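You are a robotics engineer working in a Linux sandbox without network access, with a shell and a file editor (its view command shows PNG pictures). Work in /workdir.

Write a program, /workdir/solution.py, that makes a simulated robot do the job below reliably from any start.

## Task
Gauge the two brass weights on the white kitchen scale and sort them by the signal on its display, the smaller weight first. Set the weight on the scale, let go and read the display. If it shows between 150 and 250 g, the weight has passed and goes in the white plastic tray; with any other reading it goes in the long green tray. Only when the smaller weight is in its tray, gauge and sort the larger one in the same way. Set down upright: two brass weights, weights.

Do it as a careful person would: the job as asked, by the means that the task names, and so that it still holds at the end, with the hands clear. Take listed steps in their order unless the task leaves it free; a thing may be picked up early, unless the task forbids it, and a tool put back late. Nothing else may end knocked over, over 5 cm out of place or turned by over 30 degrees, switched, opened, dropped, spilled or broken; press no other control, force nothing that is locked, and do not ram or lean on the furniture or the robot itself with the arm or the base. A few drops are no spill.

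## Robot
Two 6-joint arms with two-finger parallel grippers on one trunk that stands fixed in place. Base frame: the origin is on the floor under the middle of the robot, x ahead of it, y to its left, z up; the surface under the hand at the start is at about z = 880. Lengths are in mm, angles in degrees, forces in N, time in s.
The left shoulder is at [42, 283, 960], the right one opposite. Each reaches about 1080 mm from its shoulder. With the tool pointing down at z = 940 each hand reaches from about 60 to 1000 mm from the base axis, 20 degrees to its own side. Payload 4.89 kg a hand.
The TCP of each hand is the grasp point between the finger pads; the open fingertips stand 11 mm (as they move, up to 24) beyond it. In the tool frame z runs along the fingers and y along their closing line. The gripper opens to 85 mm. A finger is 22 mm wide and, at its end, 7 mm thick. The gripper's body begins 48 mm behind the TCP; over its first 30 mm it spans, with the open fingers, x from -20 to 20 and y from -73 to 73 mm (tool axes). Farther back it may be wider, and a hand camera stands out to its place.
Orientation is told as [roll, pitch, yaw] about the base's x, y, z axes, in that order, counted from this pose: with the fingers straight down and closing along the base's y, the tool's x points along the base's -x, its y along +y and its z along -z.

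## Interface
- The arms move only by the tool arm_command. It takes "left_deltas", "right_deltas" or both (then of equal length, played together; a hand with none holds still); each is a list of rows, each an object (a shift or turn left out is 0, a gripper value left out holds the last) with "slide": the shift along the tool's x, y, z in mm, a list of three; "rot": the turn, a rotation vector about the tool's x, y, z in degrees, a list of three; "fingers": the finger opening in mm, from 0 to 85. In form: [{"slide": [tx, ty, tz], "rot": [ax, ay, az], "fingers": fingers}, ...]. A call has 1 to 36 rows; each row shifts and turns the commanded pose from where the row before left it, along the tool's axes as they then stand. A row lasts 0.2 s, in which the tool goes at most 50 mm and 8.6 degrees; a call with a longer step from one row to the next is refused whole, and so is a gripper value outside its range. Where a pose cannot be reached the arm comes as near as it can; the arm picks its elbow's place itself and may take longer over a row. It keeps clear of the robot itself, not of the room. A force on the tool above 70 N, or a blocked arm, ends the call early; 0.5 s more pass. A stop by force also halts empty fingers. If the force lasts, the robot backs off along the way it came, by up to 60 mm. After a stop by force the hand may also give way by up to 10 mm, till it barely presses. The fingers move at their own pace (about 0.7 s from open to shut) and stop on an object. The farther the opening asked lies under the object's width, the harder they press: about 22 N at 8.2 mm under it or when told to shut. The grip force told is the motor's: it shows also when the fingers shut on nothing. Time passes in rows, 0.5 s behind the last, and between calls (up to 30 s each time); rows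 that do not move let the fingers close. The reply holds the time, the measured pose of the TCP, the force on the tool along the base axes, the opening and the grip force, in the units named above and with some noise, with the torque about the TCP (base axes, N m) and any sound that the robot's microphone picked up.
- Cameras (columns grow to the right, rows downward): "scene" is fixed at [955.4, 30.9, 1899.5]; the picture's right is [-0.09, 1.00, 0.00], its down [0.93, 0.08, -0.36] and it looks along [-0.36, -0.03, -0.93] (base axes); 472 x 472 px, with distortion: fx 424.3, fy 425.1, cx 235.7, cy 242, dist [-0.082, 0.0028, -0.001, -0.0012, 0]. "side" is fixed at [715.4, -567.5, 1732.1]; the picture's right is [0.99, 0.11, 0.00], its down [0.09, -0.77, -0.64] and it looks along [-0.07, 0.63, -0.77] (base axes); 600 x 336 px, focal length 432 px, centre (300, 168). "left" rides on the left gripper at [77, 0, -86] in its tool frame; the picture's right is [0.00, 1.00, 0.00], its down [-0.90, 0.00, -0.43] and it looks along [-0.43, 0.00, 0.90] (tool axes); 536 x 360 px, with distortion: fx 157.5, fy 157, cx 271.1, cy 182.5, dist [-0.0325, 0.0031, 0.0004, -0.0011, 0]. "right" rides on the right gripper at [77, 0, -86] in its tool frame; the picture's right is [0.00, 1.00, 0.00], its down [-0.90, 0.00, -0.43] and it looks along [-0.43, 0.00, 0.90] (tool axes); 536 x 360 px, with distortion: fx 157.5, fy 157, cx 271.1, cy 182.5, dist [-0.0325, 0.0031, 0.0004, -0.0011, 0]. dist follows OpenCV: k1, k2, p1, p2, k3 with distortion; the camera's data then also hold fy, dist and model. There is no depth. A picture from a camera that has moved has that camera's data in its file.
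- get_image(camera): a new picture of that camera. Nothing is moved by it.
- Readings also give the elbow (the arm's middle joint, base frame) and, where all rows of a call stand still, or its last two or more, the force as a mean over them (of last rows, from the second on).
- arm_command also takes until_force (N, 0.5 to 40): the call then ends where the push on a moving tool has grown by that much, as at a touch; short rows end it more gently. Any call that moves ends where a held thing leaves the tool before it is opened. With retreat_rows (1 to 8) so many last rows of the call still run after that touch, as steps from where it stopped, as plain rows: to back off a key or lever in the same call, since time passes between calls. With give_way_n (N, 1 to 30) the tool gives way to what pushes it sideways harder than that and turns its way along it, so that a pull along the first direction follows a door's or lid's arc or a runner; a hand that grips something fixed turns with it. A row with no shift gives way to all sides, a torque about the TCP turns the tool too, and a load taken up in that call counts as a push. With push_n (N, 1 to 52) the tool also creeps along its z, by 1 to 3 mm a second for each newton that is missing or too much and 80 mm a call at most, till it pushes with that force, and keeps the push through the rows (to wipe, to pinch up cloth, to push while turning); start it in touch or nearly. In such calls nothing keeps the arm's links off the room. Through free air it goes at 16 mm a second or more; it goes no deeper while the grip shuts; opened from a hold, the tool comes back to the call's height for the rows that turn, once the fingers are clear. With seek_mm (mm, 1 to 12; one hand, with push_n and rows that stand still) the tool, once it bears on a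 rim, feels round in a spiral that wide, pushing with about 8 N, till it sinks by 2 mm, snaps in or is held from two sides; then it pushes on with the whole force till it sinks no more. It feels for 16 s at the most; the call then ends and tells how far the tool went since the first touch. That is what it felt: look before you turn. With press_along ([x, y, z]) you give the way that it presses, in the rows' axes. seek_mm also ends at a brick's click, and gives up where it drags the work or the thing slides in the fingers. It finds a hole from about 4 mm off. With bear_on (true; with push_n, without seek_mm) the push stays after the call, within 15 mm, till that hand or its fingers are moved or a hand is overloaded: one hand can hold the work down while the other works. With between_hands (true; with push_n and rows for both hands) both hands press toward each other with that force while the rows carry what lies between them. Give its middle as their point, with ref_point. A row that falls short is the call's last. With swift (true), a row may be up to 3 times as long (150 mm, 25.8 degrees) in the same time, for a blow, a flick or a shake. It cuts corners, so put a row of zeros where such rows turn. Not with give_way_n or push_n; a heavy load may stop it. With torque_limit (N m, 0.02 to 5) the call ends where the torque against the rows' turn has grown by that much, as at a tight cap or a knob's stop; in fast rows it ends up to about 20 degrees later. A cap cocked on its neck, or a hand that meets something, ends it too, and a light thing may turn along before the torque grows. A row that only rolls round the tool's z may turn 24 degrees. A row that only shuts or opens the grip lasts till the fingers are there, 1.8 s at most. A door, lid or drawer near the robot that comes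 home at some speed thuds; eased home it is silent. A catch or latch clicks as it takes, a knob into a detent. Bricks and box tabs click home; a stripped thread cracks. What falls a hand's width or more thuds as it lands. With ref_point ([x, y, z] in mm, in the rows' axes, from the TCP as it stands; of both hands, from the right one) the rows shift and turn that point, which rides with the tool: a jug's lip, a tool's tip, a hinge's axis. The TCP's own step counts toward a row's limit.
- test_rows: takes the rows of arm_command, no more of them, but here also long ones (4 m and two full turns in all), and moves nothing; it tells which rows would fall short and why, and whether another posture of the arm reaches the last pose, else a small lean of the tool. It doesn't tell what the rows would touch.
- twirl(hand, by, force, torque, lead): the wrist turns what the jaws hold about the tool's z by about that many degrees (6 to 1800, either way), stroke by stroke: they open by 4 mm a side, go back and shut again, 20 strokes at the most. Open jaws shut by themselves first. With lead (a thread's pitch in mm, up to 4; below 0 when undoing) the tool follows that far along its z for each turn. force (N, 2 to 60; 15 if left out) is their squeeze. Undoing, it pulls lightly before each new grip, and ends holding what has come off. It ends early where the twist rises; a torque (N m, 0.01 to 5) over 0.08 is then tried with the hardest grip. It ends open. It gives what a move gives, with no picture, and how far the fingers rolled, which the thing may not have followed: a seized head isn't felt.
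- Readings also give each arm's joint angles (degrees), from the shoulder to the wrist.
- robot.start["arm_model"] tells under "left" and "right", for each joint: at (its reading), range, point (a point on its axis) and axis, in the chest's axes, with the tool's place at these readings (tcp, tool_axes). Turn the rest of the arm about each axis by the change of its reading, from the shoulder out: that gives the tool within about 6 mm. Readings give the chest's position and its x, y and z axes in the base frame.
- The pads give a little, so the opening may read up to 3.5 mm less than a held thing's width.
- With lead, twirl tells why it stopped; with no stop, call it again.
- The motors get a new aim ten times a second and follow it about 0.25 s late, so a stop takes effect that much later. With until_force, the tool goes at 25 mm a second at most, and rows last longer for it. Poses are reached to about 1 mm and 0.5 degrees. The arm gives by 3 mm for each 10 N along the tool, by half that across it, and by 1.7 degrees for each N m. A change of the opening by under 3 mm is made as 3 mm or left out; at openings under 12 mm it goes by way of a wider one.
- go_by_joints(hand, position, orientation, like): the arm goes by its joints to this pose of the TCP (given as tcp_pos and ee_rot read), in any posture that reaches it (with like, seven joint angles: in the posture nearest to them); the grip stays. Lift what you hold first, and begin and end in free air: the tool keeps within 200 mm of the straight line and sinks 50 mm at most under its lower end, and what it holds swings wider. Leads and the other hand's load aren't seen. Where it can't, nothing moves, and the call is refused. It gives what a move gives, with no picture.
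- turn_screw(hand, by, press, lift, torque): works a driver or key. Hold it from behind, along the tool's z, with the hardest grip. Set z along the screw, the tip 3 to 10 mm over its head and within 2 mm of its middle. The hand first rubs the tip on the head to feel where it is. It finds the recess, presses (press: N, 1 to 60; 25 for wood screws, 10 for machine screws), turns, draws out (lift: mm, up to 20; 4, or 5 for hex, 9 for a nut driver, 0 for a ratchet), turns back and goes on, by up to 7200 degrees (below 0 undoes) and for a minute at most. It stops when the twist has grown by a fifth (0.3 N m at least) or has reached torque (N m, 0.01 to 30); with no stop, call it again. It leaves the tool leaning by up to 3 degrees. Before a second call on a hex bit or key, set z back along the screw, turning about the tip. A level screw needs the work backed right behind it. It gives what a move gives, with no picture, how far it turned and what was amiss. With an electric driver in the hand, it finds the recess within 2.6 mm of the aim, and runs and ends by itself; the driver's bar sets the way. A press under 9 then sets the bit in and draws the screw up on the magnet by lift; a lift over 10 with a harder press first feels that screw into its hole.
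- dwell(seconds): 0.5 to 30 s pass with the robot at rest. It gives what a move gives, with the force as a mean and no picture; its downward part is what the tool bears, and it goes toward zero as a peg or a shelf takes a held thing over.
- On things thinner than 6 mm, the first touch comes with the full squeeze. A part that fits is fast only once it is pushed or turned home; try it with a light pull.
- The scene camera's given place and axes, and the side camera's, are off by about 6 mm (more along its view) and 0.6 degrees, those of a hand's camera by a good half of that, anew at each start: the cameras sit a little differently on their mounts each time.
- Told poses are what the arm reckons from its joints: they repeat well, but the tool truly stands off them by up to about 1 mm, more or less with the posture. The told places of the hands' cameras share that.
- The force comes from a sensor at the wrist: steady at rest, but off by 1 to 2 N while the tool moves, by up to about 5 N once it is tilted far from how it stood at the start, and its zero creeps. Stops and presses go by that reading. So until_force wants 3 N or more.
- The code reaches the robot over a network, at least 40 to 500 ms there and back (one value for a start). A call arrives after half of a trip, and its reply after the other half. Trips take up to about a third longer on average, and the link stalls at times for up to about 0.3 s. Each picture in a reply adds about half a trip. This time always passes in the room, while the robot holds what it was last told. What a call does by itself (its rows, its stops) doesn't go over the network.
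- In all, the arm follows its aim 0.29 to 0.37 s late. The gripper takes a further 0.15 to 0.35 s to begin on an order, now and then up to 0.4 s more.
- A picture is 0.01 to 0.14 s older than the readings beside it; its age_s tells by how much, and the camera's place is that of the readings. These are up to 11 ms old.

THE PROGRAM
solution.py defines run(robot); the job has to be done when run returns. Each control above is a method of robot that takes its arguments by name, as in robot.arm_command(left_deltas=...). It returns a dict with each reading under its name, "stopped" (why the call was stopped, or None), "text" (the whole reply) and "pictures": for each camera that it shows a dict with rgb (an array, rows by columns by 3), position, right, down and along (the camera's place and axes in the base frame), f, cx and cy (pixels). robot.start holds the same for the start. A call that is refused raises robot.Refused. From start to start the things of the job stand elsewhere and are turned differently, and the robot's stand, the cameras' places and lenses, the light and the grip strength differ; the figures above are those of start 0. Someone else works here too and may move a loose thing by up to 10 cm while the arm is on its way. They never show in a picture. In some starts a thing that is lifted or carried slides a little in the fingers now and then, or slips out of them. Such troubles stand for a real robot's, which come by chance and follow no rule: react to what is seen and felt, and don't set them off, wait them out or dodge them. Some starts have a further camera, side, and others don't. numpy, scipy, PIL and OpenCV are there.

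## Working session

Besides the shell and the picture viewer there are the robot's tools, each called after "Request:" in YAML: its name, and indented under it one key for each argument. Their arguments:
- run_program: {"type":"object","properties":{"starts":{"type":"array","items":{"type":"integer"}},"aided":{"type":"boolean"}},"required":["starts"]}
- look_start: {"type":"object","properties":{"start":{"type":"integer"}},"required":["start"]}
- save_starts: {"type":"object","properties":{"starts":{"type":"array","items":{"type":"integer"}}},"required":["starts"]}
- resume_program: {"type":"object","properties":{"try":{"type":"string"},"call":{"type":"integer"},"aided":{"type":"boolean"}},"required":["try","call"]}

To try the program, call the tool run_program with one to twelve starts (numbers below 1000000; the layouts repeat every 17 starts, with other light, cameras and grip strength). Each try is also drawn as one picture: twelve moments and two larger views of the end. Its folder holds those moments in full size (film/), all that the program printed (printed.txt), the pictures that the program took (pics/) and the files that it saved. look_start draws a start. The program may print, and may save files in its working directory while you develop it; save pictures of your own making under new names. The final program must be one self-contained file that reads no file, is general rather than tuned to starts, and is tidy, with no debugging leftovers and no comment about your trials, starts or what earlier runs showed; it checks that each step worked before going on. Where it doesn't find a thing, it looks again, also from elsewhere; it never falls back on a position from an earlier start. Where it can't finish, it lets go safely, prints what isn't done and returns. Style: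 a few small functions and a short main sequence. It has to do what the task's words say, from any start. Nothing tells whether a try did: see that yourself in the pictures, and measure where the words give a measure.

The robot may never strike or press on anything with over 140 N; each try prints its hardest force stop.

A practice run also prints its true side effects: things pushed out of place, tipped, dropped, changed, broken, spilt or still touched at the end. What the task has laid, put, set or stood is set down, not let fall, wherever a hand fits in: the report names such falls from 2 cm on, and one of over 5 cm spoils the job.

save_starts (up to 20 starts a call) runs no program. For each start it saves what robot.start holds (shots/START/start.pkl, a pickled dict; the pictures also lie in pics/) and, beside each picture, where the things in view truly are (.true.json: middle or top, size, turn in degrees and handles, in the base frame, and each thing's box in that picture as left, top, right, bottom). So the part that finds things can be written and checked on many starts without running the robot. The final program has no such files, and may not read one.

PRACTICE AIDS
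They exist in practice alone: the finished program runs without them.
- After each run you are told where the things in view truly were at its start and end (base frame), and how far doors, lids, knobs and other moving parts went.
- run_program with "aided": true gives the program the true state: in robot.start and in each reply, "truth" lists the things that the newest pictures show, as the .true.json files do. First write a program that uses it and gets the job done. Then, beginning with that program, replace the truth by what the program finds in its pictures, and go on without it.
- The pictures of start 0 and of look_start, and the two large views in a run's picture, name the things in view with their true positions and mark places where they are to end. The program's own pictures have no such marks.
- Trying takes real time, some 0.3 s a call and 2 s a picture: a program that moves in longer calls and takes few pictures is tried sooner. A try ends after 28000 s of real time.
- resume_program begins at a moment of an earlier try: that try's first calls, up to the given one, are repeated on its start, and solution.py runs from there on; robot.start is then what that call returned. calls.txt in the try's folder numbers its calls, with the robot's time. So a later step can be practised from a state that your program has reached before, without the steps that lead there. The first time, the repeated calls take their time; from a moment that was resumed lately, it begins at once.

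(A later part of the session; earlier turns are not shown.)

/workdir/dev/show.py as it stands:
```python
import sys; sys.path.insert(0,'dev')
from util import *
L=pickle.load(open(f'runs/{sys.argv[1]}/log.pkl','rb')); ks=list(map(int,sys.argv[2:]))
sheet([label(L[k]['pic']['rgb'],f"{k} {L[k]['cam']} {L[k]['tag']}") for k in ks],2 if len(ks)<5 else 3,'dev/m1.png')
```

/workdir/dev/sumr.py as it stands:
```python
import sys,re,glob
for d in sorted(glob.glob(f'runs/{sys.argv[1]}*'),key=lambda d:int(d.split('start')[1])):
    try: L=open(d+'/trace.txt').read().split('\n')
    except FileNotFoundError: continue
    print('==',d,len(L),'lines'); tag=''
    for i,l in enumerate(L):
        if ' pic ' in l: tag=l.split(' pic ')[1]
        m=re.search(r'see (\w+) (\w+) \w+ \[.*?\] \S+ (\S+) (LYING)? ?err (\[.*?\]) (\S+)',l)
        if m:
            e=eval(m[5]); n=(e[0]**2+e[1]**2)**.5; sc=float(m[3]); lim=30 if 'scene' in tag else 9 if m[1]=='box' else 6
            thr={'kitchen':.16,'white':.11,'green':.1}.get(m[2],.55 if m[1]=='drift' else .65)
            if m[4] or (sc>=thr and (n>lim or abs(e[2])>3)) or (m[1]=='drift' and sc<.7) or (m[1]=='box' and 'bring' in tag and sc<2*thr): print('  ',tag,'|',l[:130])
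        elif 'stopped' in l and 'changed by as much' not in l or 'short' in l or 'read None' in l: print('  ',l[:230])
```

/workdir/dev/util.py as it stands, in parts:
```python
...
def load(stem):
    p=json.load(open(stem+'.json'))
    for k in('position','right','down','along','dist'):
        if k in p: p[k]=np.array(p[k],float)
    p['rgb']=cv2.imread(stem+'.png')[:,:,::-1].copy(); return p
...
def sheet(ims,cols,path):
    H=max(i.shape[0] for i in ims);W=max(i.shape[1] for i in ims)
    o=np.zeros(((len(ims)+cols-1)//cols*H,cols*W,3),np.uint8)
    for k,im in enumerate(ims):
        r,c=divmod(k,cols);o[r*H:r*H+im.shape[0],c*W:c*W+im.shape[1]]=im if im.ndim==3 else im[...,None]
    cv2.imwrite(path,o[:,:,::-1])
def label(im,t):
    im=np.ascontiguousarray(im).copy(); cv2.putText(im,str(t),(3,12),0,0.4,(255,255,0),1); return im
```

Request:
run_program:
  starts: [10,11,12,13,14,15,16]
  aided: true

```text
start 10: the program ran to its end; ended at 230 s after 141 calls; force stops 0; side effects: none; picture: runs/013_start10/film.png
truly, at the start (base frame, mm): two hundred gram weight middle [514.0, -65.0, 903.0], turned 79.0 degrees; kitchen scale pan top [638.0, -225.0, 898.0], turned -90.0 degrees; tablet tub top [590.0, 170.0, 884.0], turned -124.0 degrees; five hundred gram weight middle [488.0, -364.0, 911.0], turned 83.0 degrees; sponge dish top [849.0, -184.0, 884.0], turned 81.0 degrees; tablet tub middle [590.0, 170.0, 900.0], turned -124.0 degrees; kitchen scale tare button middle [534.0, -280.0, 899.0], slid to -0.0 (shut 0.0, open 2.0); kitchen scale middle [620.0, -225.0, 889.0], turned -90.0 degrees
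truly, at the end (base frame, mm): two hundred gram weight middle [586.0, 170.0, 907.0], turned 85.0 degrees; kitchen scale pan top [638.0, -225.0, 898.0], turned -90.0 degrees; tablet tub top [590.0, 170.0, 884.0], turned -125.0 degrees; five hundred gram weight middle [847.0, -178.0, 915.0], turned 95.0 degrees; sponge dish top [849.0, -184.0, 884.0], turned 81.0 degrees; kitchen scale tare button middle [534.0, -280.0, 899.0], slid to -0.0 (shut 0.0, open 2.0); kitchen scale middle [620.0, -225.0, 889.0], turned -90.0 degrees; dishwasher power button middle [376.0, 226.0, 795.0], slid to -0.0 (shut 0.0, open 3.0); tablet tub middle [590.0, 170.0, 900.0], turned -125.0 degrees
truly, parts that move: kitchen scale tare button slides from 0 (shut) to 2 (open) mm: -0 at the start, -0 to -0 on the way, -0 at the end; soap dispenser pump slides from 0 (shut) to 13 (open) mm: -0 at the start, -0 to -0 on the way, -0 at the end; dishwasher start button slides from 0 (shut) to 3 (open) mm: -0 at the start, -0 to -0 on the way, -0 at the end; dishwasher power button slides from 0 (shut) to 3 (open) mm: -0 at the start, -0 to -0 on the way, -0 at the end
Setback: the smaller weight is no longer where it was.
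The smaller weight read 200 g and stands in the white tray.
Setback: the larger weight slipped out of the fingers.
The larger weight read 500 g and stands in the green tray.

start 11: the program ran to its end; ended at 274 s after 133 calls; force stops 0; side effects: none; picture: runs/013_start11/film.png
truly, at the start (base frame, mm): two hundred gram weight middle [572.0, 102.0, 903.0], turned 78.0 degrees; kitchen scale pan top [697.0, -30.0, 898.0], turned -90.0 degrees; tablet tub top [717.0, 191.0, 884.0], turned 170.0 degrees; five hundred gram weight middle [596.0, -260.0, 911.0], turned 122.0 degrees; sponge dish top [934.0, 10.0, 884.0], turned -90.0 degrees; kitchen scale tare button middle [593.0, -85.0, 899.0], slid to -0.0 (shut 0.0, open 2.0); kitchen scale middle [679.0, -30.0, 889.0], turned -90.0 degrees; tablet tub middle [717.0, 191.0, 900.0], turned 170.0 degrees; dishwasher power button middle [476.0, 276.0, 795.0], slid to -0.0 (shut 0.0, open 3.0)
truly, at the end (base frame, mm): two hundred gram weight middle [707.0, 184.0, 907.0], turned 79.0 degrees; kitchen scale pan top [697.0, -30.0, 898.0], turned -90.0 degrees; tablet tub top [717.0, 191.0, 884.0], turned 170.0 degrees; five hundred gram weight middle [934.0, 5.0, 915.0], turned 147.0 degrees; sponge dish top [934.0, 10.0, 884.0], turned -90.0 degrees; dishwasher power button middle [476.0, 276.0, 795.0], slid to -0.0 (shut 0.0, open 3.0)
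truly, parts that move: kitchen scale tare button slides from 0 (shut) to 2 (open) mm: -0 at the start, -0 to -0 on the way, -0 at the end; dishwasher power button slides from 0 (shut) to 3 (open) mm: -0 at the start, -0 to -0 on the way, -0 at the end; soap dispenser pump slides from 0 (shut) to 13 (open) mm: -0 at the start, -0 to -0 on the way, -0 at the end; dishwasher door turns from 0 (shut) to 89 (open) degrees: -0 at the start, -0 to -0 on the way, -0 at the end; dishwasher start button slides from 0 (shut) to 3 (open) mm: -0 at the start, -0 to -0 on the way, -0 at the end
Setback: the smaller weight is no longer where it was.
The smaller weight read 200 g and stands in the white tray.
The larger weight read 500 g and stands in the green tray.

start 12: the program ran to its end; ended at 214 s after 128 calls; force stops 0; side effects: none; picture: runs/013_start12/film.png
truly, at the start (base frame, mm): two hundred gram weight middle [617.0, 10.0, 903.0], turned 14.0 degrees; kitchen scale pan top [738.0, -159.0, 898.0], turned -90.0 degrees; tablet tub top [829.0, 176.0, 884.0], turned 177.0 degrees; five hundred gram weight middle [620.0, -359.0, 911.0], turned -90.0 degrees; sponge dish top [975.0, -119.0, 884.0], turned -90.0 degrees; kitchen scale tare button middle [634.0, -214.0, 899.0], slid to -0.0 (shut 0.0, open 2.0); kitchen scale middle [720.0, -159.0, 889.0], turned -90.0 degrees; dishwasher start button middle [476.0, -34.0, 795.0], slid to -0.0 (shut 0.0, open 3.0); tablet tub middle [829.0, 176.0, 900.0], turned 177.0 degrees; dishwasher power button middle [476.0, 326.0, 795.0], slid to -0.0 (shut 0.0, open 3.0)
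truly, at the end (base frame, mm): two hundred gram weight middle [830.0, 171.0, 907.0], turned 19.0 degrees; kitchen scale pan top [738.0, -159.0, 898.0], turned -90.0 degrees; tablet tub top [829.0, 176.0, 884.0], turned 177.0 degrees; five hundred gram weight middle [975.0, -115.0, 915.0], turned -79.0 degrees; sponge dish top [975.0, -119.0, 884.0], turned -90.0 degrees; dishwasher power button middle [476.0, 326.0, 795.0], slid to -0.0 (shut 0.0, open 3.0); kitchen scale tare button middle [634.0, -214.0, 899.0], slid to -0.0 (shut 0.0, open 2.0)
truly, parts that move: kitchen scale tare button slides from 0 (shut) to 2 (open) mm: -0 at the start, -0 to -0 on the way, -0 at the end; dishwasher start button slides from 0 (shut) to 3 (open) mm: -0 at the start, -0 to -0 on the way, -0 at the end; dishwasher power button slides from 0 (shut) to 3 (open) mm: -0 at the start, -0 to -0 on the way, -0 at the end; soap dispenser pump slides from 0 (shut) to 13 (open) mm: -0 at the start, -0 to -0 on the way, -0 at the end
The smaller weight read 200 g and stands in the white tray.
The larger weight read 500 g and stands in the green tray.

start 13: the program ran to its end; ended at 231 s after 141 calls; force stops 0; side effects: none; picture: runs/013_start13/film.png
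truly, at the start (base frame, mm): two hundred gram weight middle [621.0, 249.0, 903.0], turned 84.0 degrees; kitchen scale pan top [715.0, -30.0, 898.0], turned -90.0 degrees; tablet tub top [743.0, 192.0, 884.0], turned 92.0 degrees; five hundred gram weight middle [647.0, -205.0, 911.0], turned 52.0 degrees; sponge dish top [952.0, 10.0, 884.0], turned -90.0 degrees; kitchen scale tare button middle [611.0, -85.0, 899.0], slid to -0.0 (shut 0.0, open 2.0); tablet tub middle [743.0, 192.0, 900.0], turned 92.0 degrees; kitchen scale middle [697.0, -30.0, 889.0], turned -90.0 degrees
truly, at the end (base frame, mm): two hundred gram weight middle [737.0, 188.0, 907.0], turned 80.0 degrees; kitchen scale pan top [715.0, -30.0, 898.0], turned -90.0 degrees; tablet tub top [743.0, 192.0, 884.0], turned 92.0 degrees; five hundred gram weight middle [946.0, 6.0, 915.0], turned 72.0 degrees; sponge dish top [952.0, 10.0, 884.0], turned -90.0 degrees; dishwasher power button middle [476.0, 276.0, 795.0], slid to -0.0 (shut 0.0, open 3.0)
truly, parts that move: kitchen scale tare button slides from 0 (shut) to 2 (open) mm: -0 at the start, -0 to -0 on the way, -0 at the end; soap dispenser pump slides from 0 (shut) to 13 (open) mm: -0 at the start, -0 to -0 on the way, -0 at the end; dishwasher power button slides from 0 (shut) to 3 (open) mm: -0 at the start, -0 to -0 on the way, -0 at the end
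Setback: the smaller weight slipped out of the fingers.
The smaller weight read 200 g and stands in the white tray.
The larger weight read 500 g and stands in the green tray.

start 14: the program ran to its end; ended at 212 s after 128 calls; force stops 0; side effects: none; picture: runs/013_start14/film.png
truly, at the start (base frame, mm): two hundred gram weight middle [539.0, 95.0, 903.0], turned -58.0 degrees; kitchen scale pan top [688.0, -166.0, 898.0], turned -90.0 degrees; tablet tub top [790.0, 275.0, 884.0], turned 115.0 degrees; five hundred gram weight middle [570.0, -366.0, 911.0], turned -90.0 degrees; sponge dish top [895.0, -129.0, 884.0], turned -80.0 degrees; kitchen scale tare button middle [584.0, -221.0, 899.0], slid to -0.0 (shut 0.0, open 2.0); kitchen scale middle [670.0, -166.0, 889.0], turned -90.0 degrees
truly, at the end (base frame, mm): two hundred gram weight middle [788.0, 269.0, 907.0], turned -48.0 degrees; kitchen scale pan top [688.0, -166.0, 898.0], turned -90.0 degrees; tablet tub top [790.0, 275.0, 884.0], turned 115.0 degrees; five hundred gram weight middle [900.0, -133.0, 915.0], turned -80.0 degrees; sponge dish top [895.0, -129.0, 884.0], turned -80.0 degrees; dishwasher power button middle [426.0, 326.0, 795.0], slid to -0.0 (shut 0.0, open 3.0); kitchen scale tare button middle [584.0, -221.0, 899.0], slid to -0.0 (shut 0.0, open 2.0)
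truly, parts that move: kitchen scale tare button slides from 0 (shut) to 2 (open) mm: -0 at the start, -0 to -0 on the way, -0 at the end; dishwasher power button slides from 0 (shut) to 3 (open) mm: -0 at the start, -0 to -0 on the way, -0 at the end; soap dispenser pump slides from 0 (shut) to 13 (open) mm: -0 at the start, -0 to -0 on the way, -0 at the end; dishwasher start button slides from 0 (shut) to 3 (open) mm: -0 at the start, -0 to -0 on the way, -0 at the end
Setback: the smaller weight is no longer where it was.
The smaller weight read 200 g and stands in the white tray.
The larger weight read 500 g and stands in the green tray.

start 15: the program ran to its end; ended at 205 s after 117 calls; force stops 0; side effects: none; picture: runs/013_start15/film.png
truly, at the start (base frame, mm): two hundred gram weight middle [605.0, -1.0, 903.0], turned -77.0 degrees; kitchen scale pan top [688.0, -198.0, 898.0], turned -90.0 degrees; tablet tub top [734.0, 23.0, 884.0], turned 99.0 degrees; five hundred gram weight middle [570.0, -398.0, 911.0], turned -90.0 degrees; sponge dish top [918.0, -193.0, 884.0], turned -86.0 degrees; kitchen scale tare button middle [584.0, -253.0, 899.0], slid to -0.0 (shut 0.0, open 2.0); tablet tub middle [734.0, 23.0, 900.0], turned 99.0 degrees; kitchen scale middle [670.0, -198.0, 889.0], turned -90.0 degrees; sponge dish middle [918.0, -193.0, 887.0], turned -86.0 degrees; tasting spoon middle [985.0, 105.0, 1027.0], turned 160.0 degrees
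truly, at the end (base frame, mm): two hundred gram weight middle [729.0, 23.0, 907.0], turned -81.0 degrees; kitchen scale pan top [688.0, -198.0, 898.0], turned -90.0 degrees; tablet tub top [734.0, 23.0, 884.0], turned 99.0 degrees; five hundred gram weight middle [915.0, -193.0, 915.0], turned -78.0 degrees; sponge dish top [918.0, -193.0, 884.0], turned -86.0 degrees; kitchen scale tare button middle [584.0, -253.0, 899.0], slid to -0.0 (shut 0.0, open 2.0); dishwasher power button middle [426.0, 276.0, 795.0], slid to -0.0 (shut 0.0, open 3.0); kitchen scale middle [670.0, -198.0, 889.0], turned -90.0 degrees
truly, parts that move: kitchen scale tare button slides from 0 (shut) to 2 (open) mm: -0 at the start, -0 to -0 on the way, -0 at the end; soap dispenser pump slides from 0 (shut) to 13 (open) mm: -0 at the start, -0 to -0 on the way, -0 at the end; dishwasher power button slides from 0 (shut) to 3 (open) mm: -0 at the start, -0 to -0 on the way, -0 at the end
The smaller weight read 200 g and stands in the white tray.
The larger weight read 500 g and stands in the green tray.

start 16: the program ran to its end; ended at 191 s after 114 calls; force stops 0; side effects: weight tipped; weight was dropped, not set down; two hundred gram weight was let fall 6 cm into its place; picture: runs/013_start16/film.png
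truly, at the start (base frame, mm): two hundred gram weight middle [538.0, 23.0, 903.0], turned -24.0 degrees; kitchen scale pan top [688.0, -127.0, 898.0], turned -90.0 degrees; tablet tub top [783.0, 221.0, 884.0], turned -163.0 degrees; five hundred gram weight middle [572.0, -353.0, 911.0], turned -30.0 degrees; sponge dish top [930.0, -177.0, 884.0], turned -82.0 degrees; kitchen scale tare button middle [584.0, -182.0, 899.0], slid to -0.0 (shut 0.0, open 2.0); kitchen scale middle [670.0, -127.0, 889.0], turned -90.0 degrees; tablet tub middle [783.0, 221.0, 900.0], turned -163.0 degrees
truly, at the end (base frame, mm): two hundred gram weight middle [722.0, -211.0, 913.0], turned -12.0 degrees; kitchen scale pan top [688.0, -127.0, 898.0], turned -90.0 degrees; tablet tub top [783.0, 221.0, 884.0], turned -163.0 degrees; five hundred gram weight middle [572.0, -353.0, 911.0], turned -30.0 degrees; sponge dish top [930.0, -177.0, 884.0], turned -82.0 degrees; kitchen scale tare button middle [584.0, -182.0, 899.0], slid to -0.0 (shut 0.0, open 2.0); dishwasher power button middle [426.0, 226.0, 795.0], slid to -0.0 (shut 0.0, open 3.0)
truly, parts that move: kitchen scale tare button slides from 0 (shut) to 2 (open) mm: -0 at the start, -0 to -0 on the way, -0 at the end; soap dispenser pump slides from 0 (shut) to 13 (open) mm: -0 at the start, -0 to -0 on the way, -0 at the end; dishwasher start button slides from 0 (shut) to 3 (open) mm: -0 at the start, -0 to -0 on the way, -0 at the end; dishwasher door turns from 0 (shut) to 89 (open) degrees: -0 at the start, -0 to -0 on the way, -0 at the end; dishwasher power button slides from 0 (shut) to 3 (open) mm: -0 at the start, -0 to -0 on the way, -0 at the end
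Setback: the smaller weight slipped out of the fingers.
Setback: the left hand did not get to its place.
Setback: the left hand did not get to its place.
Setback: the left hand did not get to its place.
Setback: the left hand did not get to its place.
Setback: the left hand did not get to its place.
Setback: the left hand did not get to its place.
Setback: the left hand did not get to its place.
Not done: sorting the smaller weight and sorting the larger weight; the smaller weight could not be stood in place on the white tray.
```

```bash
cd /workdir; python dev/sumr.py 013 | grep -v "0\.[0-5][0-9] LYING"; python - <<'EOF'
import sys; sys.path.insert(0,'dev')
from util import *
L=pickle.load(open('runs/012_start7/log.pkl','rb'))
print([ (e['truth']['tablet tub top']['yaw'],e['truth']['tablet tub top']['top'][:2]) for e in L][::4])
A=pickle.load(open('runs/012_start5/log.pkl','rb'));B=pickle.load(open('runs/012_start6/log.pkl','rb'));C=pickle.load(open('runs/012_start8/log.pkl','rb'))
sheet([label(e['pic']['rgb'],e['tag']) for e in (A[18],A[20],B[28],C[10])],2,'dev/m1.png')
EOF
```

```text
== runs/013_start10 211 lines
   5 right drift | 34   see drift smaller weight [538.0, -41.0, 880.0] 0 0.51  err [-15.0, -12.0, 0.0] False
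   141 arm right 5 [486.1, -364.7, 970.3] [0.1, 0.0, 7.8] F [-0.3, 0.4, -0.1] w 0.0 11.9 stopped in row 5 (right hand): the held thing left the tool; the commanded pose is now the measured one
== runs/013_start11 197 lines
   4 right find | 40   see box white tray [708.0, 185.0, 880.0] 170.0 0.22  err [-10.0, -6.0, 0.0] 0.0
   5 right drift | 47   see drift smaller weight [586.0, 125.0, 880.0] 0 0.00  err [44.0, -47.0, 0.0] False
   6 right find | 53   see box white tray [708.0, 185.0, 880.0] 170.0 0.24  err [-10.0, -6.0, 0.0] 0.0
   28 left bring | 247   see box green tray [928.0, 2.0, 880.0] 90.0 0.27  err [-6.0, -8.0, 0.0] 0.0
== runs/013_start12 188 lines
   3 right find | 30   see box green tray [968.0, -112.0, 880.0] 90.0 0.40  err [-8.0, 6.0, 0.0] 0.0
   26 right bring | 182   see box green tray [968.0, -130.0, 880.0] 90.0 0.39  err [-8.0, -11.0, 0.0] 0.0
   29 right find | 208   see box green tray [968.0, -112.0, 880.0] 90.0 0.40  err [-8.0, 6.0, 0.0] 0.0
== runs/013_start13 205 lines
   41 arm left 6 [619.5, 249.0, 988.4] [-0.2, -0.2, -17.5] F [-0.4, 0.1, 0.3] w 0.0 21.0 stopped in row 6 (left hand): the held thing left the tool; the commanded pose is now the measured one
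   12 right gauge | 89   see weight larger weight [646.0, -192.0, 880.0] 95 0.71 LYING err [-2.0, 13.0, 0.0] False
   13 right gauge | 93   see weight larger weight [646.0, -192.0, 880.0] 95 0.70 LYING err [-2.0, 13.0, 0.0] False
   18 left find | 137   see box white tray [738.0, 185.0, 880.0] 92.5 0.25  err [-6.0, -7.0, 0.0] 0.5
== runs/013_start14 187 lines
   5 right drift | 37   see drift smaller weight [525.0, 72.0, 880.0] 0 0.02  err [5.0, 31.0, 0.0] False
== runs/013_start15 175 lines
== runs/013_start16 163 lines
   92 arm left 5 [730.8, -159.8, 996.2] [-0.1, -11.5, -41.2] F [0.3, 0.5, 0.1] w 0.0 22.5 stopped in row 5 (left hand): the held thing left the tool; the commanded pose is now the measured one
   14 left find | 98   see box kitchen scale [530.0, -95.0, 880.0] 90.0 0.18  err [-140.0, 32.0, 0.0] 90.0
   14 left find | 98   see weight smaller weight [719.0, -210.0, 898.0] -105 0.78 LYING err [-3.0, 1.0, 3.0] True
   15 left find | 111   see weight smaller weight [719.0, -211.0, 898.0] -105 0.80 LYING err [-3.0, 0.0, 3.0] True
   16 left find | 124   see weight smaller weight [720.0, -211.0, 898.0] -105 0.80 LYING err [-2.0, 0.0, 3.0] True
   17 left find | 137   see weight smaller weight [720.0, -211.0, 898.0] -105 0.80 LYING err [-2.0, 0.0, 3.0] True
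   18 left find | 150   see weight smaller weight [720.0, -211.0, 898.0] -105 0.80 LYING err [-2.0, 0.0, 3.0] True
   19 left find | 163   see box kitchen scale [802.0, 12.0, 880.0] 117.5 0.16  err [132.0, 140.0, 0.0] 117.5
   19 left find | 163   see weight smaller weight [720.0, -211.0, 898.0] -105 0.80 LYING err [-2.0, 0.0, 3.0] True
   20 left find | 177   see weight smaller weight [720.0, -211.0, 898.0] -105 0.80 LYING err [-2.0, 0.0, 3.0] True
[(-180.0, [705.0, 276.0]), (-180.0, [705.0, 276.0]), (-180.0, [705.0, 276.0]), (-180.0, [705.0, 276.0]), (-179.0, [705.0, 276.0]), (-179.0, [705.0, 276.0]), (-179.0, [705.0, 276.0]), (-179.0, [705.0, 276.0])]
```

View /workdir/dev/m1.png

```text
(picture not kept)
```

```bash
cd /workdir; sed 's/the force on the tool changed by.*/TOUCH/' runs/013_start16/trace.txt | cut -c1-210 | sed -n '62,92p'; sed -n '48,62p' runs/013_start16/calls.txt | cut -c1-160; python dev/show.py 013_start16 12 13 14 15
```

```text
69 pic 10 right gauge
69   see box kitchen scale [670.0, -128.0, 880.0] 0.0 0.57  err [0.0, -0.0, 0.0] 0.0
69   see weight smaller weight [731.0, -162.0, 898.0] 0 0.95  err [-2.0, 0.0, 0.0] False
69   read 200
72 arm right 1 [654.5, -127.4, 1009.4] [0.0, -0.1, 0.2] F [-0.1, 0.6, -0.5] w 85.2 0.1 
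74 arm right 10 [379.1, -398.1, 1150.4] [-0.2, -0.4, -0.3] F [-0.4, 1.0, -0.3] w 85.2 0.1 
75 arm right 1 [379.8, -400.2, 1150.5] [-0.1, 0.3, 0.2] F [0.3, 1.0, -0.6] w 85.2 0.0 
80 arm left 16 [685.7, -214.0, 1051.4] [0.0, -18.7, -40.8] F [0.3, 0.7, 0.2] w 85.2 0.0 
80 pic 11 left find
80   see box kitchen scale [670.0, -128.0, 880.0] 0.0 0.19  err [0.0, -0.0, 0.0] 0.0
80   see weight smaller weight [732.0, -162.0, 898.0] 0 0.95  err [-1.0, -0.0, 0.0] False
84 arm left 1 [685.8, -215.1, 1050.2] [0.0, -18.7, -40.8] F [0.2, 1.0, 0.3] w 57.3 0.1 
85 arm left 2 [730.6, -161.1, 1010.5] [0.0, -11.8, -40.9] F [-0.1, 0.7, 0.2] w 57.3 0.2 
86 arm left 1 [730.6, -161.1, 977.6] [0.0, -11.8, -40.8] F [0.2, 0.6, 1.0] w 57.3 0.0 
86 pic 12 left drift
86   see drift smaller weight [732.0, -160.0, 898.0] 0 0.90  err [-1.0, 2.0, 0.0] False
88 arm left 10 [730.6, -159.8, 929.1] [-0.1, -11.4, -41.3] F [0.4, 0.6, 0.3] w 57.3 0.1 
88 pic 13 left drift
88   see drift smaller weight [731.0, -160.0, 898.0] 0 0.84  err [-2.0, 2.0, 0.0] False
90 arm left 1 [730.6, -159.8, 929.3] [-0.1, -11.5, -41.2] F [0.1, 1.0, 0.9] w 30.3 27.4 
92 arm left 5 [730.8, -159.8, 996.2] [-0.1, -11.5, -41.2] F [0.3, 0.5, 0.1] w 0.0 22.5 stopped in row 5 (left hand): the held thing left the tool; the commanded pose is now the measured one
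94 dwell [(0.2, 0.0), (0.3, 85.2)]
94 arm left 1 [730.5, -159.7, 1010.1] [-0.1, -11.5, -41.2] F [0.1, 0.9, 0.5] w 0.0 22.2 
96 arm left 1 [730.5, -159.7, 1010.1] [-0.1, -11.5, -41.2] F [0.0, 0.9, 0.3] w 84.9 0.1 
98 arm left 2 [685.0, -213.2, 1050.4] [0.3, -18.4, -40.9] F [0.1, 0.8, 0.6] w 84.9 0.0 
98 pic 14 left find
98   see box kitchen scale [530.0, -95.0, 880.0] 90.0 0.18  err [-140.0, 32.0, 0.0] 90.0
98   see weight smaller weight [719.0, -210.0, 898.0] -105 0.78 LYING err [-3.0, 1.0, 3.0] True
100 arm left 1 [685.2, -212.8, 1050.0] [0.2, -18.4, -40.9] F [0.2, 1.0, 0.5] w 56.7 0.0 
103 arm left 17 [704.5, -212.3, 1024.6] [-0.3, -25.5, 30.6] F [0.4, 1.7, 1.0] w 56.7 0.0 
104 arm left 7 [703.8, -211.3, 1023.0] [-0.3, -25.8, 31.7] F [0.8, 1.2, 0.9] w 56.7 0.1 
48 84.6 s arm_command
49 85.6 s arm_command
50 85.7 s get_image
51 88.4 s arm_command
52 88.5 s get_image
53 90.1 s arm_command
54 91.9 s arm_command
55 93.5 s dwell
56 94.4 s arm_command
57 96.4 s arm_command
58 97.5 s arm_command
59 97.6 s get_image
60 100.2 s arm_command
61 103.1 s arm_command
62 104.3 s arm_command
```

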